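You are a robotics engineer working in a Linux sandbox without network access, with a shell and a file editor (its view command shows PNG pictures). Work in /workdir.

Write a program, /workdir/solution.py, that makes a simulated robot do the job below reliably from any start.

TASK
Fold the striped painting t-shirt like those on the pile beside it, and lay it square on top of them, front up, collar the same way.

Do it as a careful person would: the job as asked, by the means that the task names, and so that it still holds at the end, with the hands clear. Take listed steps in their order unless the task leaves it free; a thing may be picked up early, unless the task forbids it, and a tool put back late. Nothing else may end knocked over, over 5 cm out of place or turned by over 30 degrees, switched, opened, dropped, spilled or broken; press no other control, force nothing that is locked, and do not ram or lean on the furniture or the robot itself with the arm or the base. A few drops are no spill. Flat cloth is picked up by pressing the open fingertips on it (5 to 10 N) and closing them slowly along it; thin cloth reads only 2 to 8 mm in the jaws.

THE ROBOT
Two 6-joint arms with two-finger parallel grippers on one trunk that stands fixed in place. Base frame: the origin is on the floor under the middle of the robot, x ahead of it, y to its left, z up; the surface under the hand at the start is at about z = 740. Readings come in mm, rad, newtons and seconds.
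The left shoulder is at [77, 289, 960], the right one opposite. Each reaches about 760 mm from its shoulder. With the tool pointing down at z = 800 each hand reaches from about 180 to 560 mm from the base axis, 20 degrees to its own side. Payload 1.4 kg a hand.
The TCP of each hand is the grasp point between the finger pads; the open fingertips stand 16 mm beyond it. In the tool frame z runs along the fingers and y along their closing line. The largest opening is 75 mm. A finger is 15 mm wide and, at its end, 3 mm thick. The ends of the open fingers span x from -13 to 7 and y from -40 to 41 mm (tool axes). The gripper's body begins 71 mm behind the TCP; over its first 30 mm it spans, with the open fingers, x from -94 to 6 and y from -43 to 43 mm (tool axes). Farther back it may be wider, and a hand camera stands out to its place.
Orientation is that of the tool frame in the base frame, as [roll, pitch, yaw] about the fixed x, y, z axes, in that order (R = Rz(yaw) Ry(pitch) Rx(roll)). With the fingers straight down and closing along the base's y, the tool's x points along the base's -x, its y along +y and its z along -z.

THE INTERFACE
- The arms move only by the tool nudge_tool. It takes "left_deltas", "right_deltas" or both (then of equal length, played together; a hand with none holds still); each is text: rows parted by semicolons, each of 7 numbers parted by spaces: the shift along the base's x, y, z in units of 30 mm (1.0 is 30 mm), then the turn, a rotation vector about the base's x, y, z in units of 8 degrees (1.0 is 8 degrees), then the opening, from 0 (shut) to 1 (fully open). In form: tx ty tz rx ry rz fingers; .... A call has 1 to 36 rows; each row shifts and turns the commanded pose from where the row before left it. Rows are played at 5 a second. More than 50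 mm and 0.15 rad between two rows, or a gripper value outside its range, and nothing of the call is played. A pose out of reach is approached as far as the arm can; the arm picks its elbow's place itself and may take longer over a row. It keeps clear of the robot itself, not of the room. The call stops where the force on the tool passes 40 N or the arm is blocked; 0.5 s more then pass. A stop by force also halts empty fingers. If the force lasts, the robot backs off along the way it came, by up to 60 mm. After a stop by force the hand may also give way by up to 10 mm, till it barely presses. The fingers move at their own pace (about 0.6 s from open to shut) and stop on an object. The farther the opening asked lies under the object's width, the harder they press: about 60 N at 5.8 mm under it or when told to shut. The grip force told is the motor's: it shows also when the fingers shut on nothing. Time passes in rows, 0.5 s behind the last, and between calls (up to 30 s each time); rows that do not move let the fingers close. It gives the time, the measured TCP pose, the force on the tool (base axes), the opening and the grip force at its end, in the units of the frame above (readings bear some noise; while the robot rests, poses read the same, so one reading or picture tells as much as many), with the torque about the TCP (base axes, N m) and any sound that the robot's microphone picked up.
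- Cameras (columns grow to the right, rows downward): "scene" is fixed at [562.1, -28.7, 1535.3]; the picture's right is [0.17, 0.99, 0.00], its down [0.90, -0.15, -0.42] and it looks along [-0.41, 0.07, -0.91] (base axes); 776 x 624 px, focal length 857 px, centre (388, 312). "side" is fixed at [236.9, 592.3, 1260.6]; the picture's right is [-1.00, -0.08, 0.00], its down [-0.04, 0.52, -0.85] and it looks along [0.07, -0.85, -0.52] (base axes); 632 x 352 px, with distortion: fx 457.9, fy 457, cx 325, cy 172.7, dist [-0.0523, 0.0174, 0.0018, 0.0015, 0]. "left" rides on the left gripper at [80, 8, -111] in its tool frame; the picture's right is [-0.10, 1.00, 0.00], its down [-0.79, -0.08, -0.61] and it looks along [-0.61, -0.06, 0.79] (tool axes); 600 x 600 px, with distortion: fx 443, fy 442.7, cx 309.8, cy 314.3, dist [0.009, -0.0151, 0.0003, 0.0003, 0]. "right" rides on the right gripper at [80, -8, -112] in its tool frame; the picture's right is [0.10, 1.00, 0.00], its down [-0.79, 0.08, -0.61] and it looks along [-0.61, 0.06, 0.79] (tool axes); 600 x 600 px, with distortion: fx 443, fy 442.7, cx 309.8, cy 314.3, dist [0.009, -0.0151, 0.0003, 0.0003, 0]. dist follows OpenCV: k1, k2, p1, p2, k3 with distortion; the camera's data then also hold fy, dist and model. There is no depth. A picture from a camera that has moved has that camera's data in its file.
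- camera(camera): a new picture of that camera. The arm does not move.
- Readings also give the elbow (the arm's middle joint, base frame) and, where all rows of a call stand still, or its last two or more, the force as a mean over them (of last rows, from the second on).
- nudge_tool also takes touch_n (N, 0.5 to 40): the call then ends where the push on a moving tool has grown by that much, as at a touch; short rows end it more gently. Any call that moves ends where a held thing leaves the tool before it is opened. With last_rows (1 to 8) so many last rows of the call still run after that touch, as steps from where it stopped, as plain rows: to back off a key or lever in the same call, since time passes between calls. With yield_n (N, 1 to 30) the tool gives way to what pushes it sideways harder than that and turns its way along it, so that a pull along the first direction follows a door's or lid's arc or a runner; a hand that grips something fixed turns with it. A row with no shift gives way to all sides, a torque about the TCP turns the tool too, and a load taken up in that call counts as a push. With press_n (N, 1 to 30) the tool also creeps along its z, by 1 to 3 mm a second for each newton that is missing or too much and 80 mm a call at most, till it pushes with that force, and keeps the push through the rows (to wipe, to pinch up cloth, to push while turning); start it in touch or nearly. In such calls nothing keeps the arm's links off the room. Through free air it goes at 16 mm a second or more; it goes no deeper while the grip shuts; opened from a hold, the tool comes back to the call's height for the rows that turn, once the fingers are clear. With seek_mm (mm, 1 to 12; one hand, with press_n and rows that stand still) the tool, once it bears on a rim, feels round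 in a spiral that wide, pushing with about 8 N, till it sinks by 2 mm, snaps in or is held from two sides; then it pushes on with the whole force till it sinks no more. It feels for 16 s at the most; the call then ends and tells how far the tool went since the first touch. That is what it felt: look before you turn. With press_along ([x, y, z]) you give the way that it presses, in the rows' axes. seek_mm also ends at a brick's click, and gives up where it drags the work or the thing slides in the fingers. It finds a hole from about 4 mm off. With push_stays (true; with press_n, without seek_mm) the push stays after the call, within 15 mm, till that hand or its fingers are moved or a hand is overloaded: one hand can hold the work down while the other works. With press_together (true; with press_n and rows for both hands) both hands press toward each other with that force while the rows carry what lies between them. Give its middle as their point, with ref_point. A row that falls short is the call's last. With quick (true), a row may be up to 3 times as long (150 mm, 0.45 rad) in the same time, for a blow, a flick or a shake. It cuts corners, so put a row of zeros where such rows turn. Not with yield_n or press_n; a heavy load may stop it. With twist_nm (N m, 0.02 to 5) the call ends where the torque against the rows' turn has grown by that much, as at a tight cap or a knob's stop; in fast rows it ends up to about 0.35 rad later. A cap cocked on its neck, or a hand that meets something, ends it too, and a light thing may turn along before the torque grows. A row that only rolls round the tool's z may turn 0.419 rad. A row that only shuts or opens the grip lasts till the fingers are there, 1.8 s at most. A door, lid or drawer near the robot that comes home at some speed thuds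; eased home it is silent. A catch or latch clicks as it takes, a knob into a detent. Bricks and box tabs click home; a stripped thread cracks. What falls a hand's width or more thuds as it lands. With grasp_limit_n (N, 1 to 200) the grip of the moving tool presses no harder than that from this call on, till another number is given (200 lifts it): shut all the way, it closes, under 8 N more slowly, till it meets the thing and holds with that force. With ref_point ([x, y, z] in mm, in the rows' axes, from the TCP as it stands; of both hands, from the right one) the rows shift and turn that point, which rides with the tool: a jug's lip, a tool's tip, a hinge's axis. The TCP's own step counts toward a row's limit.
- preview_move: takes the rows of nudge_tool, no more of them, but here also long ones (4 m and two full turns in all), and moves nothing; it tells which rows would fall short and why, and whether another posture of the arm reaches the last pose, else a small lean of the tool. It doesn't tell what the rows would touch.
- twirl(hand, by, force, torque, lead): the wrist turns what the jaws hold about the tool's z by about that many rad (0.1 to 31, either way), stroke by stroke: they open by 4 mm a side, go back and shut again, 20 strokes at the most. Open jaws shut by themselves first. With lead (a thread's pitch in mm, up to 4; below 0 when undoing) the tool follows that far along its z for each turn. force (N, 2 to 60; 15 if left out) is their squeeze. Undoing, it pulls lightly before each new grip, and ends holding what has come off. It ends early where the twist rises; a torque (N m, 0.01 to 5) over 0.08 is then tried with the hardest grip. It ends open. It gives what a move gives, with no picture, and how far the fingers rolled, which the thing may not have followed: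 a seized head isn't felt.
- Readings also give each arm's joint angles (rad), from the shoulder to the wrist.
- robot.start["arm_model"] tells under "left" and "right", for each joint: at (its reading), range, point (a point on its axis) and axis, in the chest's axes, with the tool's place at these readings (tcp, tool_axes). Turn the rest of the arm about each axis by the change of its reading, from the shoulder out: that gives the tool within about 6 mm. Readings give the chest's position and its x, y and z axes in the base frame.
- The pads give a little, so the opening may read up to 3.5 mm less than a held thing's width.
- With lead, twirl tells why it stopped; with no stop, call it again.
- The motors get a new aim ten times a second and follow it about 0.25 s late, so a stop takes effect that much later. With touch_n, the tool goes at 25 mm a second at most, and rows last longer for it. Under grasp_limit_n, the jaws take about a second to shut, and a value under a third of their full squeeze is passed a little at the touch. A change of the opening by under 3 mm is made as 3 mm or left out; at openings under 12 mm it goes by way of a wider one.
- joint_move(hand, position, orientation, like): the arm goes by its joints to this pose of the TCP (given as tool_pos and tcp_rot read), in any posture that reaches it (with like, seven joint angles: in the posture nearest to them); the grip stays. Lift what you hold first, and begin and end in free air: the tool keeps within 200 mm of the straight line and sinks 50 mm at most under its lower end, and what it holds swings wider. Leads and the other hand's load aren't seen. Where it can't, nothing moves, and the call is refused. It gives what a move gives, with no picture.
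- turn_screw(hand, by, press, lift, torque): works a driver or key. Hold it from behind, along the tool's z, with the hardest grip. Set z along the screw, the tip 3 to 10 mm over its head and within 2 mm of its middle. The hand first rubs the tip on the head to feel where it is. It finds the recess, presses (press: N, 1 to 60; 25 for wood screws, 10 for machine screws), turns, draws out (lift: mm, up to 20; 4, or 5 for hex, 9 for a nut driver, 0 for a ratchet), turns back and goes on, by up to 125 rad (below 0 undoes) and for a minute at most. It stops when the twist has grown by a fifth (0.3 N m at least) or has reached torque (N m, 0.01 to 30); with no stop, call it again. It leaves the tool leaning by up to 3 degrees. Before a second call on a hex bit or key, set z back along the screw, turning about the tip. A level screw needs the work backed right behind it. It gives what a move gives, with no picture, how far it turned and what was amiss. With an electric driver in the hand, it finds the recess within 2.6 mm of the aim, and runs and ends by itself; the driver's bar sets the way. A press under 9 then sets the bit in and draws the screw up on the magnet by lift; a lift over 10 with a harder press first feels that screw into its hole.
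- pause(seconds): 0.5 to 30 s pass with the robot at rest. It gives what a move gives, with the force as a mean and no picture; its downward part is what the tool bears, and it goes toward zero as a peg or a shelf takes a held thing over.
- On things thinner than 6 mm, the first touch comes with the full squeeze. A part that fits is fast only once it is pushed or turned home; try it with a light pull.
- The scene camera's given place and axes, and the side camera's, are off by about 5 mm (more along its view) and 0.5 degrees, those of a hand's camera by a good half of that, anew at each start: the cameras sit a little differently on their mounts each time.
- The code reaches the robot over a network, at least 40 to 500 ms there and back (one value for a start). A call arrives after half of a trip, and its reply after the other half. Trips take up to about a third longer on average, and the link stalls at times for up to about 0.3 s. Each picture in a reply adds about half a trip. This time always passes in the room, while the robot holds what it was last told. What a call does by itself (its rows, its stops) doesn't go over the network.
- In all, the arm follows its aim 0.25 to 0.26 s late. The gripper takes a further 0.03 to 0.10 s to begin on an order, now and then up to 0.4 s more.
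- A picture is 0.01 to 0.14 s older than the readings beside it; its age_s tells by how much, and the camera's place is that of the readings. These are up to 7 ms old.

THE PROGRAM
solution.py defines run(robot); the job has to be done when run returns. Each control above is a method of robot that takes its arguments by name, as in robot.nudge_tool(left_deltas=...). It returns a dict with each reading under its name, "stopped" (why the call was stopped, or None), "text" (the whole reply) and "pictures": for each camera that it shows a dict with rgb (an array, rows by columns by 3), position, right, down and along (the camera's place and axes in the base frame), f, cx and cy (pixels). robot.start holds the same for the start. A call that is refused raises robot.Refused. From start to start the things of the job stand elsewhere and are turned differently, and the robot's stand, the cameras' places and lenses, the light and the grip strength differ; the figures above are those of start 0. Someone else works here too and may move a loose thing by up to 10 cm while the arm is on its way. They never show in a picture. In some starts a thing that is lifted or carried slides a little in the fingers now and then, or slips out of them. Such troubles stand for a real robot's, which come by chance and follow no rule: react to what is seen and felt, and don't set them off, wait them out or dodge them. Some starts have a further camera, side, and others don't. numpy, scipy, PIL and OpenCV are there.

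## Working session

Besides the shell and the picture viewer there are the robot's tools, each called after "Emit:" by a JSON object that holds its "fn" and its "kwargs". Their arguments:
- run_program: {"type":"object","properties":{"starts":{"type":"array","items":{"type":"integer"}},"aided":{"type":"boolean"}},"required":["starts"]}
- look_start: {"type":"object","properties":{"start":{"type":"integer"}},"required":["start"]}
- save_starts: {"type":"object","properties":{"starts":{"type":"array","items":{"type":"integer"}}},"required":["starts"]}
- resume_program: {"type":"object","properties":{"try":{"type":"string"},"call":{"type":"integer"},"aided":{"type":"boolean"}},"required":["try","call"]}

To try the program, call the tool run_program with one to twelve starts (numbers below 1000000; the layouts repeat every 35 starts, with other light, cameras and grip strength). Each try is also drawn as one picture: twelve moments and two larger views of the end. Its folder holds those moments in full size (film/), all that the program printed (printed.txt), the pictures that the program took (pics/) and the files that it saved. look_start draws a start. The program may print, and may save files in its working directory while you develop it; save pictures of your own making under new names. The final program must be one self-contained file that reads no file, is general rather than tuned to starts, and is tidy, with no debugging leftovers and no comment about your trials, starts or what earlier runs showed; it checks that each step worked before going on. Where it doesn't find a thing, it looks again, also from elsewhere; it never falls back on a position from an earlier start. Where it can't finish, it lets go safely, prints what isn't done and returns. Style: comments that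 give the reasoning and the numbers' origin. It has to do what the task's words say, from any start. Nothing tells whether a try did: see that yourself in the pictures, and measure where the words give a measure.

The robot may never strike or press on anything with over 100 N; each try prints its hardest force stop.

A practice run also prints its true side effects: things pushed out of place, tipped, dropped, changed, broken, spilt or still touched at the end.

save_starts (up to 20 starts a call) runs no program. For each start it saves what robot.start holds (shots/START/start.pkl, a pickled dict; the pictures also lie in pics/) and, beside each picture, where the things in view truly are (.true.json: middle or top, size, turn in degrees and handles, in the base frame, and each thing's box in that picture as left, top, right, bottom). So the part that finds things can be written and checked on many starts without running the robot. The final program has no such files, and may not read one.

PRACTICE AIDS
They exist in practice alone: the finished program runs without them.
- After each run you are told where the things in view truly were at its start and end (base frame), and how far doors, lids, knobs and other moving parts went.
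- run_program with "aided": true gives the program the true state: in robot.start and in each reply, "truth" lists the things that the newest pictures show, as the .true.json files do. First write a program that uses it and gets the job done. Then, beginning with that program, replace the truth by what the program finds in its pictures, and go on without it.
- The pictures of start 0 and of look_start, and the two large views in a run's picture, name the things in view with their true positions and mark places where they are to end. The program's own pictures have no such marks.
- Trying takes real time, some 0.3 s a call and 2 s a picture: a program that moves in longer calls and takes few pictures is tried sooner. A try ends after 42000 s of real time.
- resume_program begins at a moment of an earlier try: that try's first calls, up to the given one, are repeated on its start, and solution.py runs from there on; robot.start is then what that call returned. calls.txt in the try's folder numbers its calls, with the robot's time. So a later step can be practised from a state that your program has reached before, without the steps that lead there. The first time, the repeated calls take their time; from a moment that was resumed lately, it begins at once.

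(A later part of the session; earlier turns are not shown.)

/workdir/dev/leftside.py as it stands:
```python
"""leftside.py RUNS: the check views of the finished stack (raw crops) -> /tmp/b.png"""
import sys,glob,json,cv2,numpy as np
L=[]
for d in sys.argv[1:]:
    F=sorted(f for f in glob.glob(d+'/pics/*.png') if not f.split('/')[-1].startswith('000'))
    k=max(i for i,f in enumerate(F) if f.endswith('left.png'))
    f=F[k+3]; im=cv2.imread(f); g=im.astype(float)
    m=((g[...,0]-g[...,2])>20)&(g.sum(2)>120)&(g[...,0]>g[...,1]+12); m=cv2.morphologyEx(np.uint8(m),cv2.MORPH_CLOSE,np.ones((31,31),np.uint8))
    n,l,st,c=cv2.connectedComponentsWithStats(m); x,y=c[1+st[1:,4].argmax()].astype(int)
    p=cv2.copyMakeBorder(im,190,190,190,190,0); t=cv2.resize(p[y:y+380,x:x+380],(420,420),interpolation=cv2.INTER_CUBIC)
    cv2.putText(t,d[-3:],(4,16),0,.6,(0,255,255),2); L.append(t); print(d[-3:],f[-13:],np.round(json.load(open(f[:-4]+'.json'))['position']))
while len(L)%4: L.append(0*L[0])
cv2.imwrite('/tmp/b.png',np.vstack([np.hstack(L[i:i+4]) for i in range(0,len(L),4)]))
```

```bash
cd /workdir; sed -n 830,1250p solution.py
```

```text
        tips[:, 2] = np.minimum(tips[:, 2], PILE_TOP + 40)
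    arms.holding = False
    lifted = at(tips, np.maximum(tips[:, 2], PILE_TOP + 100))
    for goal in (aim(tips, push=0, step=25, rows=2), aim(gap=40, rows=2), aim(lifted, step=25)):
        with contextlib.suppress(Trouble, arms.robot.Refused):
            arms.move(goal)


def slide_shirt(arms, pose, shift, inner):
    """Draw the flat shirt along under the open fingers, held as near the hem as the table
    allows. Friction holds the soft arms back by a twentieth of the way."""
    lines = [placed([(a, side) for a in range(28, 300, 4)], pose) for side in (135, -135)]
    spots = np.array([line[np.argmax(line[:, 0] + shift[0] > inner)] for line in lines])
    ends, low = spots + 1.05 * shift, TABLE + 7
    arms.move(aim(at(spots + [40, 0], 860), [-10, 10], -20, 0, 50), aim(at(spots, low + 20)),
              aim(at(spots, low), push=-5 * UP, rows=3), aim(), aim(at(ends, low), step=10), aim(),
              aim(at(ends, low + 20), push=0, rows=3), aim(at(ends + [70, 0], 880)))


def stroke_collar(arms, pile):
    """Brush a curled collar forward with the right hand's open fingers, pitched for their tips
    to lead. They pass a centimetre above the new top, so as not to drag it along."""
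    def spot(way, height, **more):
        return aim(at(placed((way, 0), pile), PILE_TOP + height), pile[2], 30, 0, 66, hand=RIGHT,
                   **more)

    arms.move(spot(-15, 110))
    skim(arms, [[spot(-15, 45, step=25)], [spot(0, 35, step=10)],
                [spot(70, 35, step=14), spot(135, 35, step=20), spot(145, 110)]])


def lay_down(length, drag):
    """(way, height) of the hands that lay a hanging cloth flat. It hangs as a chain whose
    pull is the friction (0.5) of the part that lies, and is dragged a little to stay taut."""
    part = np.array([0.06, 0.15, 0.26, 0.38, 0.5, 0.66])
    pull, hanging = 0.5 * part * length, (1 - part) * length
    way = part * length + pull * np.arcsinh(hanging / pull) + drag * np.minimum(1, 2 * part)
    return zip(way, np.hypot(hanging, pull) - pull)


def trail(length, lift):
    """How far the end of a dragged strip trails the hands that hold it at the lift. It
    hangs as that chain does, with a friction of 0.6; its stiffness adds 32 mm."""
    hanging = np.arange(50, length - 5)
    pull = 0.6 * (length - hanging)
    return np.interp(lift, np.hypot(hanging, pull) - pull,
                     length - hanging + pull * np.arcsinh(hanging / pull)) + 32


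# --------------------------------------------------------------------------------------
# Moving the pile
# --------------------------------------------------------------------------------------

TURN_Y = -205.0       # the pile is turned here, as far right as the left hand reaches it
# The fingertips push on the lower shirt, which bears the rest: at half its height, and
# 11 mm inside its outline, since the rounded edge gives no hold.
PILE_FOOT, PILE_INSET = TABLE + 11, 11.0


def skim(arms, legs):
    """Go close above the table, in legs of one or more goals. The arms sag by anything up to
    a centimetre, while the tips have only 6 mm each way between digging into the table and
    riding over the lower shirt. So each leg is raised by what the readings show the last
    one to lack. The first leg is in free air; the left tips are raised little beyond what
    that one asks, since they would take the edge of the shirt up with them. Returns how far
    a further leg would be raised."""
    lift, most = np.zeros((2, 10)), None
    for goals in legs:
        arms.move(*[(goal + lift, step, rows) for goal, step, rows in goals])
        lack = np.nan_to_num(goals[-1][0][:, 2] - arms.pose()[0][:, 2])
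        most = [lack[LEFT] + 2, 14] if most is None else most
        lift[:, 2] = np.clip(lift[:, 2] + lack, -8, most)
    return lift[:, 2]


def push_pile(arms, pile, goal):
    """The right hand pushes the pile sideways with both fingers, whose tips lead. Their
    face is 7 mm from the TCP. On a long way they work up on to the cloth, and lowered there
    they would jam. So they are set against it anew every 100 mm at most."""
    way = np.sign(goal[1] - pile[1])

    def spot(pose, room, z, **more):
        tip = placed((3, -way * (pile[4] / 2 - PILE_INSET + 7 + room)), pose)
        return aim(at(tip, z), pose[2] - 90 * way, hand=RIGHT, **more)

    arms.move(spot(pile, 45, 900, pitch=0, roll=0, gap=OPEN), spot(pile, 40, 810, pitch=-15))
    poses = np.linspace(pile, goal, 2 + int(abs(goal[1] - pile[1]) / 100))
    for start, end in zip(poses, poses[1:]):
        skim(arms, [[spot(start, 40, PILE_FOOT + 15, step=20),
                     spot(start, 40, PILE_FOOT + 5, rows=2), aim(),
                     spot(start, 20, PILE_FOOT + 5, step=10)],
                    [spot(start, 0, PILE_FOOT, step=18)], [spot(end, 0, PILE_FOOT, step=18)]])
    arms.move(spot(goal, 35, PILE_FOOT + 15, step=20), spot(goal, 45, 880))


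def carry_pile(arms, poses, squeeze):
    """Both hands clamp the pile by its sides and slide it through the poses. The left wrist
    cannot turn the upright side of its fingers to the pile. Their other sides slope by 30
    degrees, so that hand leans further than that, for its tips to lead. As the pile turns,
    it leans a little more, which keeps its wrist off the right arm."""
    def sides(pose, room, z, squeeze=0, **more):
        left, right = pose[4] / 2 - PILE_INSET + room + np.array([3, 7])
        push = np.outer([-squeeze, squeeze], at(heading(pose[2] + 90), 0))
        return aim(at(placed([(0, left), (0, -right)], pose), z),
                   pose[2] - np.array([172, 90]), [0, -12], [40 + pose[2] / 30, 0], [0, OPEN],
                   push, **more)

    first, last = poses[0], poses[-1]
    # A pose every 6 degrees keeps the hands on their circle round the pile's middle.
    between = [a + (b - a) * part for a, b in zip(poses, poses[1:])
               for part in np.linspace(0, 1, 2 + int(abs(b - a)[2] / 6))[1:]]
    arms.move(sides(first, 52, 900), sides(first, 38, 810), sides(first, 38, PILE_FOOT + 5, rows=3))
    # Under the squeeze the left hand is apt to ride up and the right one to sag.
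    foot = PILE_FOOT + np.array([-2, 1])
    closing = [[sides(first, 19, PILE_FOOT + 5, step=10)], [sides(first, 0, foot, step=10)],
               [sides(first, 0, foot, squeeze, rows=3)]]
    sliding = [[sides(pose, 0, foot, squeeze, step=14) for pose in leg]
               for leg in np.array_split(between, 1 + len(between) // 6)]
    foot = foot + skim(arms, closing + sliding)
    # The pile's friction holds the soft arms back; the readings tell by how much.
    lag = at(arms.state[:, XYZ] - arms.pose()[0], 0)
    arms.move(aim(arms.state[:, XYZ] + lag, rows=2), aim())
    arms.move(sides(last, 0, foot, rows=3), sides(last, 34, foot + 3, step=12),
              sides(last, 42, 810), sides(last, 52, 890))


# --------------------------------------------------------------------------------------
# The job
# --------------------------------------------------------------------------------------

class Job:
    """The steps in their order. Each looks for itself, so that it can be tried again."""

    def __init__(self, robot):
        self.arms = Arms(robot)
        self.pile = None      # where the pile was last seen
        self.home = None      # where it stood before it was moved
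        self.frame = None     # where the first fold is laid: (x, y) at the collar, and angle
        self.strip = None     # the shirt's shape with both sides folded in
        self.region = None    # the map's cells that it takes, while it lies beside the pile
        self.inner = None     # the least x at which fingers press on the table

    def attempt(self, step, tries=3):
        """Try a step till it works, letting go after each failure. A picture that lacks
        what is measured in it is such a failure too."""
        for _ in range(tries):
            try:
                return step()
            except (Trouble, self.arms.robot.Refused, ValueError, IndexError) as trouble:
                reason = str(trouble)
                let_go(self.arms)
        raise Trouble(reason)

    def grips(self, pose):
        """Two points of the right fold line, each 33 mm from its end: cloth that hangs farther
        beyond a grip curls under. The fold comes to lie a few millimetres outside them, and
        is to be 6 mm inside the pile's outline."""
        return placed([(33, 10 - self.pile[4] / 2), (399, 17 - self.pile[4] / 2)], pose)

    def place_shirt(self):
        """Find both things, and slide the shirt till the hands reach its right fold line."""
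        for _ in range(3):
            pose, views = find_shirt(self.arms)
            self.pile = find_pile(self.arms, filled(placed(SHIRT, pose)), self.pile)
            pile = placed(FOLDED * self.pile[3:], self.pile)
            if self.frame is None:
                # The table is taken to end 45 mm short of the nearest thing on it. The near
                # sleeve will reach 300 mm from the fold. Below x = 218 a hand would meet the
                # platform. The fold is laid askew, which brings its collar nearer.
                edge = min(placed(SHIRT, pose)[:, 0].min(), pile[:, 0].min()) - 45
                self.inner = max(218, edge + 20)
                self.frame = np.array([max(537, edge + 315), -12, -13])
            shifts = np.moveaxis(np.mgrid[-140:141:4, -140:141:4], 0, -1).reshape(-1, 2)
            near, far = (grip + shifts - BASES[RIGHT, :2] for grip in self.grips(pose))
            room = placed(SHIRT, pose)[:, 1].min() + shifts[:, 1] - pile[:, 1].max()
            # The right hand presses well up to 578 mm out. The left wrist must stay 80 mm
            # short of the right arm's plane, where that elbow is, and within its own reach.
            beyond = dot(near, heading(angle_of(far) + 90).T)[:, 0]
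            near_x, near_y = (near + BASES[RIGHT, :2]).T
            lack = np.maximum([np.hypot(*far.T) - 578, 3 * (80 - beyond), -160 - near_y,
                               5 * (self.inner - near_x), 5 * (15 - room)], 0)
            # Cloth follows well toward the hem; sideways it is more apt to ruck.
            shift = shifts[((lack ** 2).sum(0) + shifts ** 2 @ [0.02, 0.4]).argmin()]
            if np.hypot(*shift) < 28:       # so little the hands make up for by leaning
                return pose, views
            slide_shirt(self.arms, pose, shift, self.inner)
        raise Trouble("the shirt stays out of reach")

    def fold_first_side(self):
        """Lift the shirt by its right fold line, turn it a quarter, and lay it down away
        from the robot. It then lies face down, collar to the right, that side folded in."""
        arms = self.arms
        pose, views = self.place_shirt()

        def check(close_views):
            found, errors = fit_shirt(views + close_views, pose, arms.errors)
            marks = table_map(close_views, errors, TABLE + 2)
            if agreement(marks, filled(placed(SHIRT, found)))[1] < 0.8:
                raise Trouble("the shirt has been moved")
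            arms.errors = errors
            return self.grips(found)

        # Front and back together read 3 mm; with the front alone the shirt would shear.
        spots, yaw = self.grips(pose), pose[2] + np.array([-12, 10])
        via = aim(at(spots + [[30, 70], [0, -50]], 850), yaw, 0, 0, 46)
        middle = pinch(arms, spots, (yaw, 0, 0), 46, 9, via, check, least=2.4).mean(0)
        span, first_yaw = np.hypot(*(spots[0] - spots[1])) + 2, arms.state[:, 3]

        def hold(middle, z, turned=1, pitch=0, **more):
            """The fold held taut, turned by this part of the quarter. High up, the wrists
            follow the turn only partly, and lean."""
            angle = (pose[2] + 180) * (1 - turned) + (self.frame[2] + 90) * turned
            last_yaw = np.array([-100, -73] if turned == 1 and z < 900 else [-80, -45])
            return aim(pair(middle, z, angle, span), first_yaw * (1 - turned) + last_yaw * turned,
                       pitch, 16 * (z > 1000), push=0, step=38, **more)

        def short_of_fold(way):
            return placed((-way, span / 2), self.frame)

        # The body hangs 230 mm from the grips, which take up 23 mm, and the sleeve 330 mm.
        # Lifted clear, the sleeve swings to the near side and touches down first.
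        body = HALF_SHIRT[0][1] + self.pile[4] / 2 - 6 - 23
        laying = [hold(short_of_fold(290 - way), TABLE + z)
                  for way, z in lay_down(body, 285 - body)]
        arms.move(hold(middle, 785, 0, None, rows=2), hold(middle + [0, 50], 850, 0.2),
                  hold((middle + [380, 90]) / 2, 910, 0.42),
                  hold(short_of_fold(150) - [20, 90], 970, 0.68),
                  hold(short_of_fold(302), TABLE + 345), hold(short_of_fold(327), TABLE + 352),
                  aim(), hold(short_of_fold(290), TABLE + body + 12), *laying,
                  hold(short_of_fold(0), TABLE + 22))
        release(arms)

    def fold_second_side(self):
        """Fold the near side over by its hem corner and its cuff, to the pile's width."""
        arms = self.arms
        shape = survey(arms, self.frame, self.pile)
        # With one side in, the hem is about 250 mm wide instead of 332.
        if shape.widths()[-1] > 295:
            raise Trouble("the first side does not stay folded")
        (near, end), (far, _) = shape.corners(1)
        outermost = shape.points @ [-1, -0.25]      # slanted, to pick the cuff's upper corner
        cuff = shape.points[outermost > outermost.max() - 3].mean(0)
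        edges = np.array([(near, end - 13), cuff])
        # The strip is made 11 mm narrower than the pile: it spreads when it is folded in half.
        flaps = np.array([far, shape.sides(cuff[1])[1]]) - edges[:, 0] - self.pile[4] + [10, 12]
        edges, yaw = edges @ shape.axes, shape.angle + np.array([-90, 90])
        via = aim(at(edges + 30 * shape.across, 860), yaw, 0, 0, 44)
        grips = pinch_edge(arms, shape, edges, shape.across, (yaw, 0, 0), 7, via)
        # An edge travels twice its flap; the grips are 34 mm in, before and after. The arch
        # is flatter than a half circle, so that it does not lift the rest.
        ways = np.maximum(2 * flaps - 68, 10)
        arch = ((0.03, 0.13), (0.25, 0.31), (0.5, 0.36), (0.78, 0.23), (1, 0))
        # A sleeve that lies turned toward the hem would pull a pleat into the shoulder. So
        # the cuff is brought to 108 mm from the collar's tips, as it is on the flat shirt.
        # Turned so, the sleeve reaches farther across, by its slope of 0.55.
        turn = np.array([0, np.clip(cuff[1] - shape.ends[0] - 108, 0, 45)])
        travel = np.c_[ways + 0.55 * turn, -turn] @ shape.axes
        arms.move(*[aim(at(grips + part * travel, TABLE + np.array([14, 18]) + rise * ways),
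                        push=0, step=25) for part, rise in arch])
        release(arms)
        self.strip = survey(arms, self.frame, self.pile)
        if self.strip.widths().max() > self.pile[4] + 40:
            raise Trouble("the second side does not stay folded")

    def carry(self, poses):
        """Slide the pile with both hands. Only the weight on it keeps the lower shirt from
        arching up between them, to a squeeze of about 2 N a shirt; they use two thirds of it."""
        self.pile, shirts = poses[-1], 3 if self.region is None else 2
        carry_pile(self.arms, poses, 1.35 * shirts)

    def push(self, y, angle):
        """Push the pile straight to this y."""
        pile, self.pile = self.pile, np.r_[self.pile[0], y, angle, self.pile[3:]]
        push_pile(self.arms, pile, self.pile)

    def bring_pile(self, strip):
        """Set the pile in line with the strip, collar to collar, with 26 mm between them
        for the fingers."""
        arms, self.region = self.arms, strip.region
        middle = strip.sides(strip.ends.mean()).mean()
        goal = np.r_[[middle, strip.ends[0] - 26 - self.pile[3] / 2] @ strip.axes,
                     strip.angle + 90, self.pile[3:]]
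        for left in range(6)[::-1]:
            pile = self.pile = find_pile(arms, self.region, self.pile)
            if self.home is None:
                self.home = pile
            # The fold goes by where the pile is seen, so it may be a little off the goal.
            off = abs(np.r_[strip.axes @ (pile - goal)[:2], pile[2] - goal[2]])
            if (off < np.multiply([13, 14, 5], 1 if left > 1 else 1.6)).all():
                return
            if pile[1] < TURN_Y - 35:
                self.push(TURN_Y, pile[2])
            else:
                # It is turned with room for its corners to swing, and slips a little on the
                # last stretch.
                clear, beyond = (goal + np.r_[way * strip.along, 0, 0, 0] for way in (-36, 6))
                self.carry([pile, clear, beyond] if off[2] > 15 else [pile, goal])
        raise Trouble("the pile could not be set in line with the shirt")

    def fold_onto_pile(self):
        """Drag the strip by its shoulders till the hem lies on the pile's collar end, then
        bring the shoulders back over it. That makes the last fold in place, front up."""
        arms = self.arms
        strip, self.strip = self.strip or survey(arms, self.frame, self.pile), None
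        self.bring_pile(strip)
        # The strip is truly 440 mm long. Cameras that show it longer are off in scale, and
        # the fold would then fall short on the pile, by about one and a half times as much.
        pile = shifted(self.pile, np.clip(1.5 * (np.ptp(strip.ends) - 440), -7, 11), 0)
        # Each corner is taken along its diagonal, and only just: a deep bite leaves a crease.
        # The right hand, stretched far out, lags more and must keep off the collar's tip.
        # The left one must take the upper flap too, which begins 40 to 55 mm from the collar's
        # tips, and then reads 3 mm. Loose, the flap would hang its sleeve down the pile.
        corners = strip.corners(0)
        corners[:, 1] = max(corners[:, 1].mean(), strip.ends[0] + 16) + np.array([5, 4])
        corners, yaw = corners @ strip.axes, np.array([-45, 42])
        angles = (strip.angle + yaw, [20, 8], 7)
        via = aim(at(corners + [[-30, 110], [0, 0]], 880), *angles, 44)
        grips = pinch_edge(arms, strip, corners, heading(strip.angle + yaw + 90).T, angles, 8, via,
                           depth=7, extra=[0, 6], least=[2.7, 1.75],
                           creep=np.outer([7, 0], strip.along))
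        middle, span = grips.mean(0), np.hypot(*(grips[0] - grips[1])) + 10
        length = strip.ends[1] - middle @ strip.along
        skew = -np.diff(arms.pose()[0][:, :2] @ strip.along)[0]    # the left hand's, to the hem

        def hold(middle, z, slope, angle, yaw, pitch, roll=0, step=30, askew=0, **more):
            """The cloth leaves the hands at the slope: 0 is to the left, 90 is down."""
            run, drop = (skew + askew) * heading(slope)
            tips = pair(middle, z, angle + 180, span)
            tips += np.outer([0.5, -0.5], at(run * heading(angle + 90), -drop))
            return aim(tips, np.add(angle, yaw), pitch, roll, push=0, step=step, **more)

        def over(way, z, slope, *angles, out=0, **more):
            """Over the pile, this far in from its collar end, and out from the robot. The
            upper half, 185 mm long, can go out only by turning about the fold."""
            return hold(placed((pile[3] / 2 - way, 2 - out), pile), PILE_TOP + z, slope,
                        pile[2] - 90, *angles, askew=-out * span / 185, **more)

        # Half way, the hem is still on the table, and shows how the strip is running. It is
        # aimed 7 mm to the near side, since it drifts outward in the rest of the drag.
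        way, z = 105, 148
        arms.move(hold(middle, 785, 30, strip.angle, yaw, None, rows=2),
                  hold(middle - 12 * strip.along, 880, 50, strip.angle, yaw, [30, 12]),
                  over(0, z, 65, yaw, [45, 16]), over(way, z, 65, yaw, [55, 16], -5))
        expected = np.array([pile[3] / 2 - way + trail(length, PILE_TOP + z - TABLE),
                             7 - strip.widths()[-1] / 2])
        # The strip is stiff in its plane, so one hand ahead of the other steers the hem. That
        # mends two thirds of the swing; for the rest, both hands go to the other side.
        swing = np.clip(hem_swing(arms, pile, expected), -30, 30)
        skew += swing / 2
        pile = shifted(pile, 0, 1.5 - 0.3 * swing)
        # The hem is to end 21 mm inside the tips of the pile's collar. The right hand pitches
        # forward, which draws its elbow back from where the left wrist comes.
        way, z = 21 + trail(length, 255), 255
        arms.move(over(135, 185, 65, yaw, [55, 22]), over(190, 240, 65, yaw, [58, 30], 0),
                  over(way, z, 65, [-52, 42], [60, 33], step=22))
        # An arc about the pile's other end keeps the upper half taut; slack, it would kink.
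        # It bows outward, so that the loose sleeve falls inside. The grips lie 55 to 60 mm
        # below the collar's tips, and end just above the layers.
        arms.move(over(238, 205, 90, [-52, 42], [58, 32], out=8),
                  over(172, 182, 115, [-35, 42], [44, 22], -10, out=20),
                  over(127, 145, 135, [-20, 41], [30, 13], -22, out=22),
                  over(89, 100, 150, [-10, 40], [25, 12], -30, out=16),
                  over(59, 38, 170, [-10, 40], [20, 12], -30, out=1, step=22))
        self.region = None
        # Swept forward, the fingers lay the collar flat instead of leaving it standing.
        release(arms, 35 * heading(pile[2]))

    def check_stack(self):
        """Lay a curled collar flat, and see that the shirt keeps within the 25 mm allowed of
        the pile's edges."""
        arms, pile = self.arms, self.pile
        views, flat = see_collar(arms, pile)
        if not flat:
            stroke_collar(arms, pile)
            views, flat = see_collar(arms, pile)
        if not flat:
            print("In doubt: the collar is curled, or it lies a little far back.")
        region = cloth_region(table_map(views, arms.errors, PILE_TOP + 18), pile[:2])
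        points = local(GRID[region > 0], pile)
        overhang = (abs(points) - pile[3:] / 2).max()
        if overhang > 25:
            raise Trouble("it stands out over the pile's edge by %.0f mm" % overhang)

    def return_pile(self):
        """Turn the pile back and push it to where it stood: if it can be, to within about
        half of the 50 mm and 30 degrees that are allowed."""
        arms, home = self.arms, self.home
        for left in range(7)[::-1]:
            pile = self.pile = find_pile(arms, self.region, self.pile)
            off, within_reach = abs(pile - home), pile[1] > TURN_Y - 35
            # A push squares the pile by itself, but does not mend its x.
            astray = (off[[0, 2]] > ([28, 16] if within_reach and left > 1 else [38, 22])).any()
            if not astray and off[1] < 20:
                return
            if left and astray and within_reach:
                # Both ways of moving it drift outward, together by about a centimetre.
                self.carry([pile, np.r_[home[0] - 10, TURN_Y, home[2:]]])
            elif left:
                self.push(TURN_Y if astray else home[1], home[2])
        raise Trouble("it stays out of place")


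def run(robot):
    job = Job(robot)
    try:
        job.attempt(job.fold_first_side)
        job.attempt(job.fold_second_side)
        job.attempt(job.fold_onto_pile)
        job.attempt(job.check_stack, tries=1)
    except Trouble as trouble:
        print("Not done: the shirt is not folded square on the pile (%s)." % trouble)
    if job.home is not None:
        try:
            job.attempt(job.return_pile, tries=2)
        except Trouble as trouble:
            print("Not done: the pile is not put back (%s)." % trouble)
```

```bash
cd /workdir; cmp solution.py dev/final_v5.py && echo same
```

```text
same
```

Emit:
{"fn": "run_program", "kwargs": {"starts": [375,376,377,378,379,380,381,382,383,384,385,386]}}

```text
start 375: the program ran to its end; ended at 231 s after 154 calls; force stops 0; side effects: none; picture: runs/040_start375/film.png
truly, at the start (base frame, mm): striped t-shirt middle [444.0, 118.0, 742.0], its own corners (two of the hem, then the upper outer ends) [[249.0, 327.0, 742.0], [184.0, 0.0, 742.0], [507.0, -152.0, 743.0], [606.0, 343.0, 743.0]], the middle of its top edge [643.0, 78.0, 742.0], 100% lying open; folded striped t-shirt middle [330.0, -375.0, 771.0], turned -89.0 degrees; folded striped t-shirt middle [340.0, -371.0, 750.0], turned -91.0 degrees
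truly, at the end (base frame, mm): striped t-shirt middle [335.0, -367.0, 795.0], its own corners (two of the hem, then the upper outer ends) [[419.0, -351.0, 794.0], [419.0, -378.0, 792.0], [357.0, -306.0, 808.0], [389.0, -331.0, 789.0]], the middle of its top edge [446.0, -369.0, 784.0], 27% lying open; folded striped t-shirt middle [336.0, -374.0, 771.0], turned -90.0 degrees; folded striped t-shirt middle [352.0, -377.0, 750.0], turned -91.0 degrees

start 376: the program ran to its end; ended at 213 s after 141 calls; force stops 0; side effects: none; picture: runs/040_start376/film.png
truly, at the start (base frame, mm): striped t-shirt middle [403.0, 81.0, 742.0], its own corners (two of the hem, then the upper outer ends) [[175.0, 252.0, 742.0], [169.0, -82.0, 742.0], [514.0, -173.0, 743.0], [518.0, 330.0, 741.0]], the middle of its top edge [606.0, 77.0, 742.0], 100% lying open; folded striped t-shirt middle [330.0, -375.0, 771.0], turned -89.0 degrees; folded striped t-shirt middle [340.0, -371.0, 750.0], turned -91.0 degrees
truly, at the end (base frame, mm): striped t-shirt middle [328.0, -376.0, 795.0], its own corners (two of the hem, then the upper outer ends) [[400.0, -361.0, 791.0], [400.0, -383.0, 789.0], [368.0, -317.0, 807.0], [346.0, -366.0, 805.0]], the middle of its top edge [444.0, -368.0, 780.0], 29% lying open; folded striped t-shirt middle [331.0, -376.0, 771.0], turned -91.0 degrees; folded striped t-shirt middle [341.0, -381.0, 750.0], turned -92.0 degrees

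start 377: the program ran to its end; ended at 242 s after 165 calls; force stops 0; side effects: none; picture: runs/040_start377/film.png
truly, at the start (base frame, mm): striped t-shirt middle [462.0, 12.0, 742.0], its own corners (two of the hem, then the upper outer ends) [[230.0, 177.0, 742.0], [232.0, -156.0, 742.0], [578.0, -239.0, 743.0], [575.0, 265.0, 743.0]], the middle of its top edge [665.0, 13.0, 742.0], 100% lying open; folded striped t-shirt middle [330.0, -425.0, 771.0], turned -89.0 degrees; folded striped t-shirt middle [340.0, -421.0, 750.0], turned -91.0 degrees
truly, at the end (base frame, mm): striped t-shirt middle [329.0, -420.0, 795.0], its own corners (two of the hem, then the upper outer ends) [[420.0, -395.0, 790.0], [410.0, -425.0, 787.0], [378.0, -381.0, 800.0], [363.0, -411.0, 792.0]], the middle of its top edge [434.0, -431.0, 784.0], 28% lying open; folded striped t-shirt middle [330.0, -426.0, 771.0], turned -89.0 degrees; folded striped t-shirt middle [344.0, -429.0, 750.0], turned -91.0 degrees

start 378: the program ran to its end; ended at 224 s after 146 calls; force stops 0; side effects: none; picture: runs/040_start378/film.png
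truly, at the start (base frame, mm): striped t-shirt middle [422.0, 12.0, 742.0], its own corners (two of the hem, then the upper outer ends) [[188.0, 175.0, 742.0], [193.0, -158.0, 742.0], [541.0, -238.0, 743.0], [533.0, 266.0, 743.0]], the middle of its top edge [625.0, 15.0, 742.0], 100% lying open; folded striped t-shirt middle [380.0, -475.0, 771.0], turned -89.0 degrees; folded striped t-shirt middle [390.0, -471.0, 750.0], turned -91.0 degrees
truly, at the end (base frame, mm): striped t-shirt middle [391.0, -477.0, 794.0], its own corners (two of the hem, then the upper outer ends) [[489.0, -436.0, 792.0], [476.0, -484.0, 787.0], [417.0, -412.0, 798.0], [422.0, -483.0, 786.0]], the middle of its top edge [499.0, -489.0, 791.0], 27% lying open; folded striped t-shirt middle [392.0, -476.0, 771.0], turned -89.0 degrees; folded striped t-shirt middle [404.0, -479.0, 750.0], turned -91.0 degrees

start 379: the program ran to its end; ended at 364 s after 205 calls; force stops 0; side effects: none; picture: runs/040_start379/film.png
truly, at the start (base frame, mm): striped t-shirt middle [460.0, 49.0, 742.0], its own corners (two of the hem, then the upper outer ends) [[194.0, 152.0, 742.0], [277.0, -170.0, 742.0], [634.0, -167.0, 743.0], [508.0, 321.0, 743.0]], the middle of its top edge [656.0, 99.0, 742.0], 100% lying open; folded striped t-shirt middle [330.0, -425.0, 771.0], turned -89.0 degrees; folded striped t-shirt middle [340.0, -421.0, 750.0], turned -91.0 degrees
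truly, at the end (base frame, mm): striped t-shirt middle [327.0, -438.0, 795.0], its own corners (two of the hem, then the upper outer ends) [[398.0, -433.0, 791.0], [412.0, -443.0, 791.0], [343.0, -379.0, 814.0], [352.0, -443.0, 791.0]], the middle of its top edge [427.0, -454.0, 783.0], 26% lying open; folded striped t-shirt middle [340.0, -432.0, 771.0], turned -88.0 degrees; folded striped t-shirt middle [337.0, -435.0, 750.0], turned -91.0 degrees

start 380: the program ran to its end; ended at 228 s after 144 calls; force stops 0; side effects: none; picture: runs/040_start380/film.png
truly, at the start (base frame, mm): striped t-shirt middle [436.0, -28.0, 742.0], its own corners (two of the hem, then the upper outer ends) [[199.0, 130.0, 742.0], [211.0, -203.0, 742.0], [560.0, -276.0, 743.0], [542.0, 229.0, 743.0]], the middle of its top edge [639.0, -20.0, 742.0], 100% lying open; folded striped t-shirt middle [380.0, -475.0, 771.0], turned -89.0 degrees; folded striped t-shirt middle [390.0, -471.0, 750.0], turned -91.0 degrees
truly, at the end (base frame, mm): striped t-shirt middle [399.0, -469.0, 794.0], its own corners (two of the hem, then the upper outer ends) [[482.0, -426.0, 792.0], [478.0, -468.0, 790.0], [442.0, -409.0, 795.0], [444.0, -473.0, 788.0]], the middle of its top edge [509.0, -471.0, 774.0], 28% lying open; folded striped t-shirt middle [388.0, -472.0, 771.0], turned -88.0 degrees; folded striped t-shirt middle [404.0, -469.0, 750.0], turned -88.0 degrees

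start 381: the program ran to its end; ended at 298 s after 192 calls; force stops 0; side effects: none; picture: runs/040_start381/film.png
truly, at the start (base frame, mm): striped t-shirt middle [416.0, 103.0, 742.0], its own corners (two of the hem, then the upper outer ends) [[184.0, 269.0, 742.0], [185.0, -64.0, 742.0], [532.0, -149.0, 743.0], [530.0, 356.0, 743.0]], the middle of its top edge [619.0, 104.0, 742.0], 100% lying open; folded striped t-shirt middle [330.0, -375.0, 771.0], turned -89.0 degrees; folded striped t-shirt middle [340.0, -371.0, 750.0], turned -91.0 degrees
truly, at the end (base frame, mm): striped t-shirt middle [329.0, -379.0, 795.0], its own corners (two of the hem, then the upper outer ends) [[405.0, -374.0, 796.0], [415.0, -404.0, 789.0], [340.0, -306.0, 802.0], [377.0, -378.0, 791.0]], the middle of its top edge [443.0, -367.0, 783.0], 27% lying open; folded striped t-shirt middle [335.0, -375.0, 771.0], turned -91.0 degrees; folded striped t-shirt middle [346.0, -380.0, 750.0], turned -91.0 degrees

start 382: the program ran to its end; ended at 226 s after 154 calls; force stops 0; side effects: none; picture: runs/040_start382/film.png
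truly, at the start (base frame, mm): striped t-shirt middle [435.0, -88.0, 742.0], its own corners (two of the hem, then the upper outer ends) [[236.0, 116.0, 742.0], [178.0, -212.0, 742.0], [505.0, -356.0, 743.0], [592.0, 141.0, 743.0]], the middle of its top edge [635.0, -123.0, 742.0], 100% lying open; folded striped t-shirt middle [330.0, -525.0, 771.0], turned -89.0 degrees; folded striped t-shirt middle [340.0, -521.0, 750.0], turned -91.0 degrees
truly, at the end (base frame, mm): striped t-shirt middle [349.0, -520.0, 796.0], its own corners (two of the hem, then the upper outer ends) [[439.0, -488.0, 791.0], [438.0, -517.0, 791.0], [377.0, -463.0, 797.0], [411.0, -492.0, 791.0]], the middle of its top edge [434.0, -519.0, 793.0], 24% lying open; folded striped t-shirt middle [352.0, -523.0, 771.0], turned -88.0 degrees; folded striped t-shirt middle [366.0, -525.0, 750.0], turned -90.0 degrees

start 383: the program ran to its end; ended at 252 s after 164 calls; force stops 0; side effects: none; picture: runs/040_start383/film.png
truly, at the start (base frame, mm): striped t-shirt middle [488.0, 12.0, 742.0], its own corners (two of the hem, then the upper outer ends) [[274.0, 200.0, 742.0], [242.0, -131.0, 742.0], [578.0, -250.0, 743.0], [627.0, 253.0, 743.0]], the middle of its top edge [690.0, -7.0, 742.0], 100% lying open; folded striped t-shirt middle [380.0, -475.0, 771.0], turned -89.0 degrees; folded striped t-shirt middle [390.0, -471.0, 750.0], turned -91.0 degrees
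truly, at the end (base frame, mm): striped t-shirt middle [395.0, -471.0, 795.0], its own corners (two of the hem, then the upper outer ends) [[473.0, -455.0, 790.0], [479.0, -466.0, 787.0], [386.0, -413.0, 814.0], [472.0, -448.0, 793.0]], the middle of its top edge [476.0, -494.0, 795.0], 26% lying open; folded striped t-shirt middle [394.0, -471.0, 771.0], turned -91.0 degrees; folded striped t-shirt middle [405.0, -475.0, 750.0], turned -91.0 degrees

start 384: the program ran to its end; ended at 351 s after 187 calls; force stops 0; side effects: none; picture: runs/040_start384/film.png
truly, at the start (base frame, mm): striped t-shirt middle [451.0, 79.0, 742.0], its own corners (two of the hem, then the upper outer ends) [[192.0, 198.0, 742.0], [256.0, -129.0, 742.0], [613.0, -146.0, 743.0], [515.0, 349.0, 743.0]], the middle of its top edge [650.0, 119.0, 742.0], 100% lying open; folded striped t-shirt middle [330.0, -375.0, 771.0], turned -89.0 degrees; folded striped t-shirt middle [340.0, -371.0, 750.0], turned -91.0 degrees
truly, at the end (base frame, mm): striped t-shirt middle [336.0, -372.0, 794.0], its own corners (two of the hem, then the upper outer ends) [[417.0, -329.0, 793.0], [418.0, -385.0, 791.0], [365.0, -322.0, 802.0], [390.0, -358.0, 790.0]], the middle of its top edge [450.0, -386.0, 784.0], 28% lying open; folded striped t-shirt middle [339.0, -374.0, 771.0], turned -90.0 degrees; folded striped t-shirt middle [351.0, -378.0, 750.0], turned -91.0 degrees

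start 385: the program ran to its end; ended at 245 s after 163 calls; force stops 0; side effects: none; picture: runs/040_start385/film.png
truly, at the start (base frame, mm): striped t-shirt middle [445.0, 49.0, 742.0], its own corners (two of the hem, then the upper outer ends) [[195.0, 185.0, 742.0], [236.0, -145.0, 742.0], [590.0, -187.0, 743.0], [528.0, 313.0, 743.0]], the middle of its top edge [646.0, 74.0, 742.0], 100% lying open; folded striped t-shirt middle [330.0, -425.0, 771.0], turned -89.0 degrees; folded striped t-shirt middle [340.0, -421.0, 750.0], turned -91.0 degrees
truly, at the end (base frame, mm): striped t-shirt middle [336.0, -429.0, 795.0], its own corners (two of the hem, then the upper outer ends) [[421.0, -408.0, 792.0], [421.0, -442.0, 790.0], [352.0, -377.0, 796.0], [411.0, -402.0, 794.0]], the middle of its top edge [443.0, -438.0, 785.0], 27% lying open; folded striped t-shirt middle [345.0, -426.0, 771.0], turned -91.0 degrees; folded striped t-shirt middle [356.0, -430.0, 750.0], turned -91.0 degrees

start 386: the program ran to its end; ended at 239 s after 151 calls; force stops 0; side effects: none; picture: runs/040_start386/film.png
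truly, at the start (base frame, mm): striped t-shirt middle [411.0, -8.0, 742.0], its own corners (two of the hem, then the upper outer ends) [[177.0, 155.0, 742.0], [183.0, -178.0, 742.0], [530.0, -258.0, 743.0], [522.0, 246.0, 743.0]], the middle of its top edge [614.0, -4.0, 742.0], 100% lying open; folded striped t-shirt middle [330.0, -425.0, 771.0], turned -89.0 degrees; folded striped t-shirt middle [340.0, -421.0, 750.0], turned -91.0 degrees
truly, at the end (base frame, mm): striped t-shirt middle [323.0, -420.0, 795.0], its own corners (two of the hem, then the upper outer ends) [[425.0, -365.0, 793.0], [416.0, -412.0, 791.0], [288.0, -428.0, 797.0], [346.0, -386.0, 796.0]], the middle of its top edge [429.0, -424.0, 795.0], 27% lying open; folded striped t-shirt middle [328.0, -431.0, 771.0], turned -89.0 degrees; folded striped t-shirt middle [341.0, -432.0, 750.0], turned -91.0 degrees
```

```bash
cd /workdir
cat > /tmp/end.json <<E
{"375":[336,-374,-90],"376":[331,-376,-91],"377":[330,-426,-89],"378":[392,-476,-89],"379":[340,-432,-88],"380":[388,-472,-88],"381":[335,-375,-91],"382":[352,-523,-88],"383":[394,-471,-91],"384":[339,-374,-90],"385":[345,-426,-91],"386":[328,-431,-89]}
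E
for d in runs/040_*; do echo "$d: $(cat $d/printed.txt)"; done; python3 dev/measure.py runs/040_*; cmp solution.py dev/final_v5.py && echo same; cat dev/endpic.py; ls runs/040_start375 runs/040_start375/film
```

```text
runs/040_start375: 
runs/040_start376: 
runs/040_start377: 
runs/040_start378: 
runs/040_start379: 
runs/040_start380: 
runs/040_start381: 
runs/040_start382: 
runs/040_start383: 
runs/040_start384: 
runs/040_start385: 
runs/040_start386: 
375 size 227 x 199 widths [178. 186. 190.] | beyond edge: collar +6 fold -8 left +13 right -3
376 size 234 x 203 widths [190. 194. 188.] | beyond edge: collar +6 fold -0 left +9 right +5
377 size 224 x 202 widths [192. 200. 186.] | beyond edge: collar -0 fold -4 left +18 right -4
378 size 226 x 194 widths [186. 192. 192.] | beyond edge: collar +8 fold -10 left +4 right +2
379 size 224 x 189 widths [146. 184. 184.] | beyond edge: collar -6 fold +1 left -10 right +9
380 size 237 x 198 widths [184. 194. 118.] | beyond edge: collar +15 fold -7 left +11 right -2
381 size 232 x 202 widths [182. 184. 192.] | beyond edge: collar +8 fold -5 left +3 right +10
382 size 222 x 186 widths [172. 180. 180.] | beyond edge: collar +3 fold -10 left -0 right -3
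383 size 220 x 184 widths [178. 178. 172.] | beyond edge: collar +1 fold -10 left -8 right +3
384 size 225 x 206 widths [192. 198. 186.] | beyond edge: collar +1 fold -5 left +11 right +5
385 size 224 x 201 widths [190. 194. 180.] | beyond edge: collar -4 fold -1 left +5 right +7
386 size 222 x 202 widths [140. 202. 196.] | beyond edge: collar +4 fold -10 left +18 right -6
same
"""endpic.py RUNDIR... : last top view, with the TRUE outline of the upper slab (red) if logged"""
import sys,cv2,numpy as np,re,glob
ims=[]
for d in sys.argv[1:]:
    f=sorted(glob.glob(d+'/top*_done.png'))[-1]; log=open(d+'/log.txt').read()
    up=[float(x) for x in re.findall(r'-?\d+\.?\d*',re.findall(r'TRUTH \w+ t up (.*)',log)[-1])]
    im=cv2.imread(f); H,W=im.shape[:2]
    r=int(H-1-(up[0]-130)); c=int(W-1-(up[1]+720))
    t=np.pad(im,((200,200),(200,200),(0,0)))[r+50:r+350,c+60:c+340].copy()
    t=cv2.resize(t,None,fx=1.1,fy=1.1); cv2.putText(t,d[-12:],(4,14),0,0.45,(0,255,255),1); ims.append(t)
while len(ims)%4: ims.append(0*ims[0])
cv2.imwrite('/tmp/a.png',np.vstack([np.hstack(ims[i:i+4]) for i in range(0,len(ims),4)]))
runs/040_start375:
calls.txt
film
film.png
pics
printed.txt
solution.py

runs/040_start375/film:
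00_0s.png
01_12s.png
02_34s.png
03_54s.png
04_71s.png
05_92s.png
06_107s.png
07_135s.png
08_153s.png
09_174s.png
10_211s.png
11_231s.png
```

View /tmp/a.png

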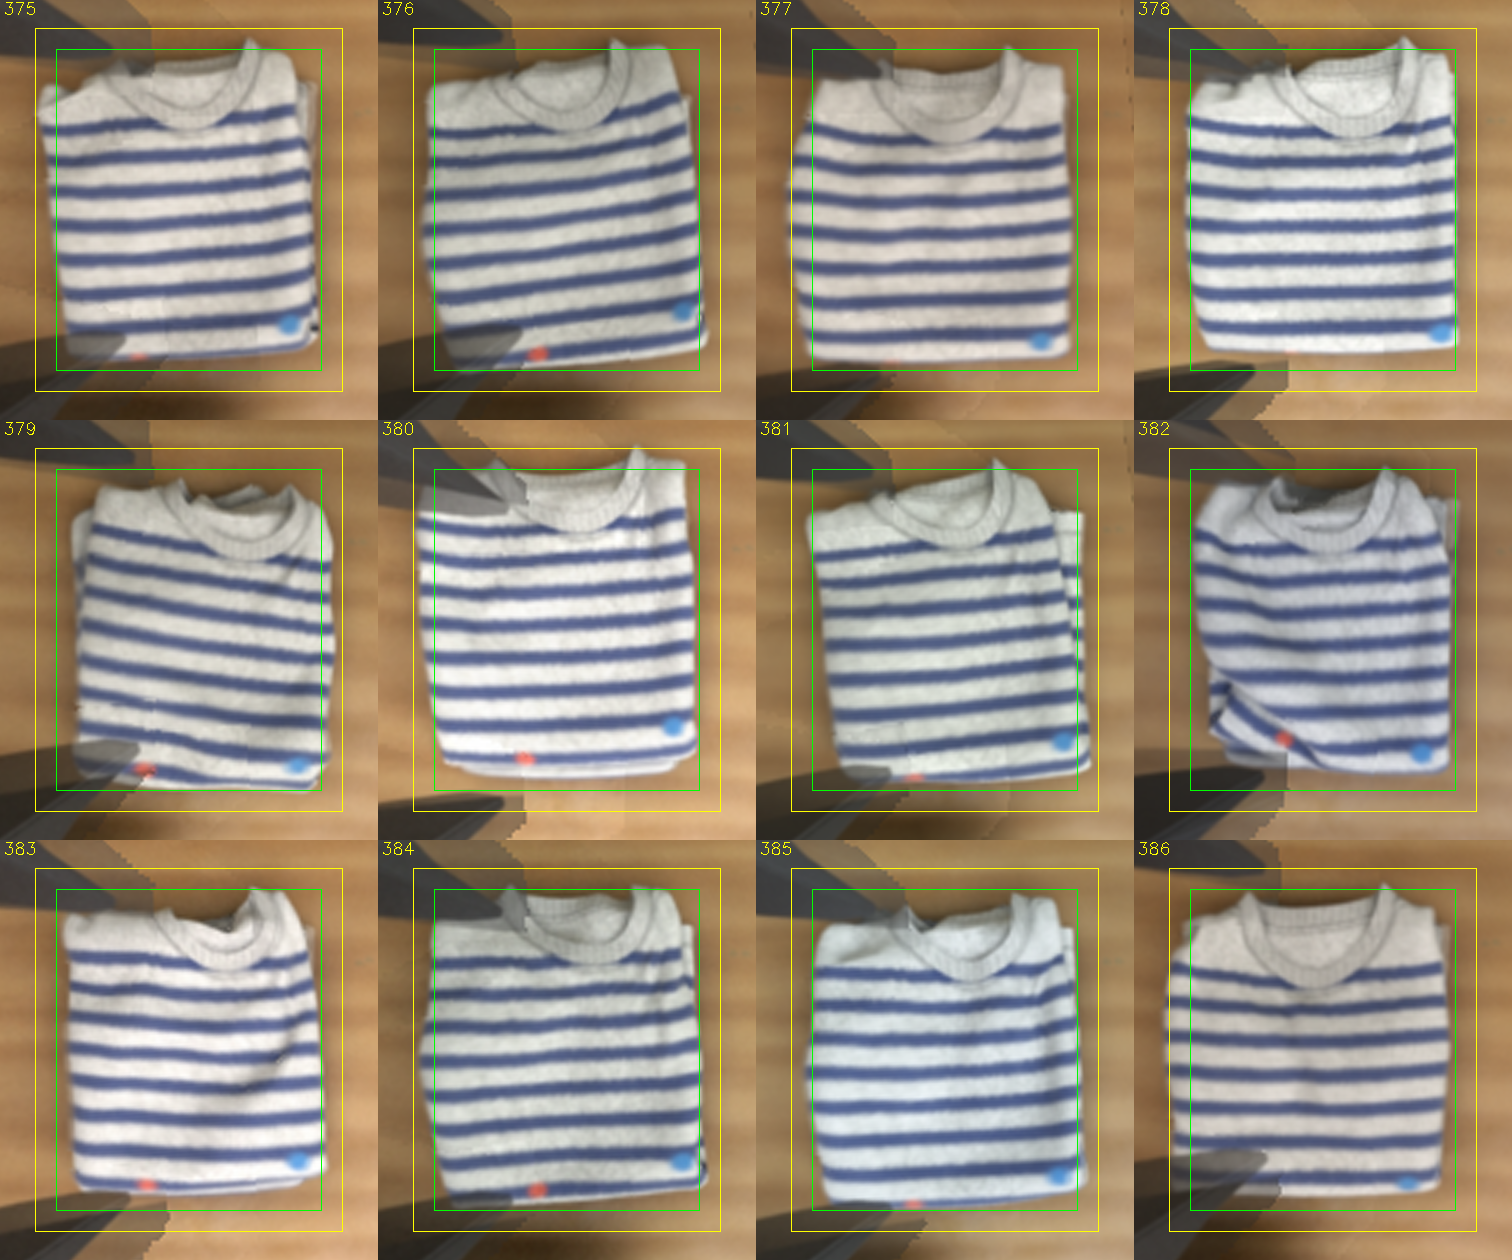

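```bash
cd /workdir; cat dev/sidecheck.py; python3 dev/sidecheck.py runs/040_*; python3 dev/leftside.py runs/040_*; python3 -c "
from PIL import Image
print(Image.open('runs/040_start375/film.png').size, Image.open('runs/040_start375/film/11_231s.png').size)"
```

```text
import json,glob,cv2,numpy as np,sys,os
END={339:(335,-426,-91),342:(360,-424,-89),343:(374,-470,-88),344:(337,-424,-90),345:(384,-474,-88),350:(338,-427,-90),347:(337,-521,-90)}
if os.path.exists('/tmp/end.json'): END.update({int(k):v for k,v in json.load(open('/tmp/end.json')).items()})
L=[]
for d in sys.argv[1:]:
    sid=int(d[-3:]); x,y,a=END[sid]; j=json.load(open(d+'/pics/000_scene.json')); im=cv2.imread(sorted(glob.glob(d+'/film/11_*.png'))[0]); s0=cv2.imread(d+'/pics/000_scene.png'); f0=cv2.imread(sorted(glob.glob(d+'/film/00_*.png'))[0])
    S=cv2.SIFT_create(); k1,d1=S.detectAndCompute(s0,None); k2,d2=S.detectAndCompute(f0,None)
    m=[p for p,q in cv2.BFMatcher().knnMatch(d1,d2,k=2) if p.distance<.7*q.distance]
    A,inl=cv2.estimateAffinePartial2D(np.float32([k1[p.queryIdx].pt for p in m]),np.float32([k2[p.trainIdx].pt for p in m]),ransacReprojThreshold=1.5); print(sid,A.round(3).ravel(),inl.sum())
    P=np.array(j['position']); R=np.array([j[k] for k in('right','down','along')]); K=np.array([[j['f'],0,j['cx']],[0,j.get('fy',j['f']),j['cy']],[0,0,1]])
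    sc=2.6; X,Y=np.meshgrid(140-np.arange(728)/sc,160-np.arange(320)/sc,indexing='ij'); t=np.radians(a+89)
    W=np.dstack([x+X*np.cos(t)-Y*np.sin(t),y+X*np.sin(t)+Y*np.cos(t),0*X+787]).reshape(-1,3)
    uv=cv2.projectPoints((W-P)@R.T,np.zeros(3),np.zeros(3),K,np.array(j.get('dist') or [0.]*5))[0].reshape(728,320,2)@A[:,:2].T+A[:,2]
    o=cv2.remap(im,np.float32(uv[...,0]),np.float32(uv[...,1]),cv2.INTER_CUBIC); o=np.uint8(255*(o/255)**.7)
    for m,c in((0,(0,255,0)),(15,(0,255,255)),(25,(0,0,255))): cv2.line(o,(int((160-94.5-m)*sc),0),(int((160-94.5-m)*sc),728),c,1)
    cv2.putText(o,str(sid),(3,16),0,.6,(0,255,255),2); L.append(o)
cv2.imwrite('/tmp/c.png',np.hstack(L))
375 [ 6.4100e-01  0.0000e+00  7.0765e+01 -0.0000e+00  6.4100e-01  3.2000e-02] 260
376 [ 6.4100e-01 -0.0000e+00  7.0856e+01  0.0000e+00  6.4100e-01 -3.4000e-02] 205
377 [ 0.641 -0.    70.917  0.     0.641 -0.098] 215
378 [ 6.4100e-01  0.0000e+00  7.0825e+01 -0.0000e+00  6.4100e-01  4.0000e-02] 233
379 [ 6.4100e-01  0.0000e+00  7.0772e+01 -0.0000e+00  6.4100e-01  2.9000e-02] 322
380 [ 0.641  0.    70.775 -0.     0.641  0.08 ] 246
381 [ 0.641 -0.    70.849  0.     0.641 -0.093] 218
382 [ 6.4100e-01 -0.0000e+00  7.0807e+01  0.0000e+00  6.4100e-01 -2.3000e-02] 238
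383 [ 6.4100e-01  0.0000e+00  7.0797e+01 -0.0000e+00  6.4100e-01  2.6000e-02] 302
384 [ 6.4100e-01 -0.0000e+00  7.0878e+01  0.0000e+00  6.4100e-01  4.3000e-02] 296
385 [ 6.4100e-01 -0.0000e+00  7.0867e+01  0.0000e+00  6.4100e-01 -7.0000e-03] 202
386 [ 6.410e-01  0.000e+00  7.079e+01 -0.000e+00  6.410e-01  2.600e-02] 281
375 132_right.png [ 365. -187. 1174.]
376 117_right.png [ 378. -194. 1177.]
377 139_right.png [ 362. -179. 1180.]
378 122_right.png [ 363. -190. 1176.]
379 189_right.png [ 376. -198. 1173.]
380 121_right.png [ 366. -170. 1174.]
381 175_right.png [ 366. -193. 1180.]
382 124_right.png [ 375. -199. 1177.]
383 138_right.png [ 368. -200. 1168.]
384 161_right.png [ 357. -202. 1166.]
385 139_right.png [ 364. -210. 1174.]
386 125_right.png [ 363. -194. 1180.]
(1280, 1000) (640, 400)
```

```bash
cd /workdir; python3 - <<E
import cv2,numpy as np
c=cv2.imread('/tmp/c.png'); w=c.shape[1]//2
cv2.imwrite('/tmp/c2.png',cv2.resize(np.vstack([c[:,:w],c[:,w:]]),None,fx=.85,fy=.85))
print(cv2.imread('/tmp/b.png').shape)
E
```

```text
(1260, 1680, 3)
```

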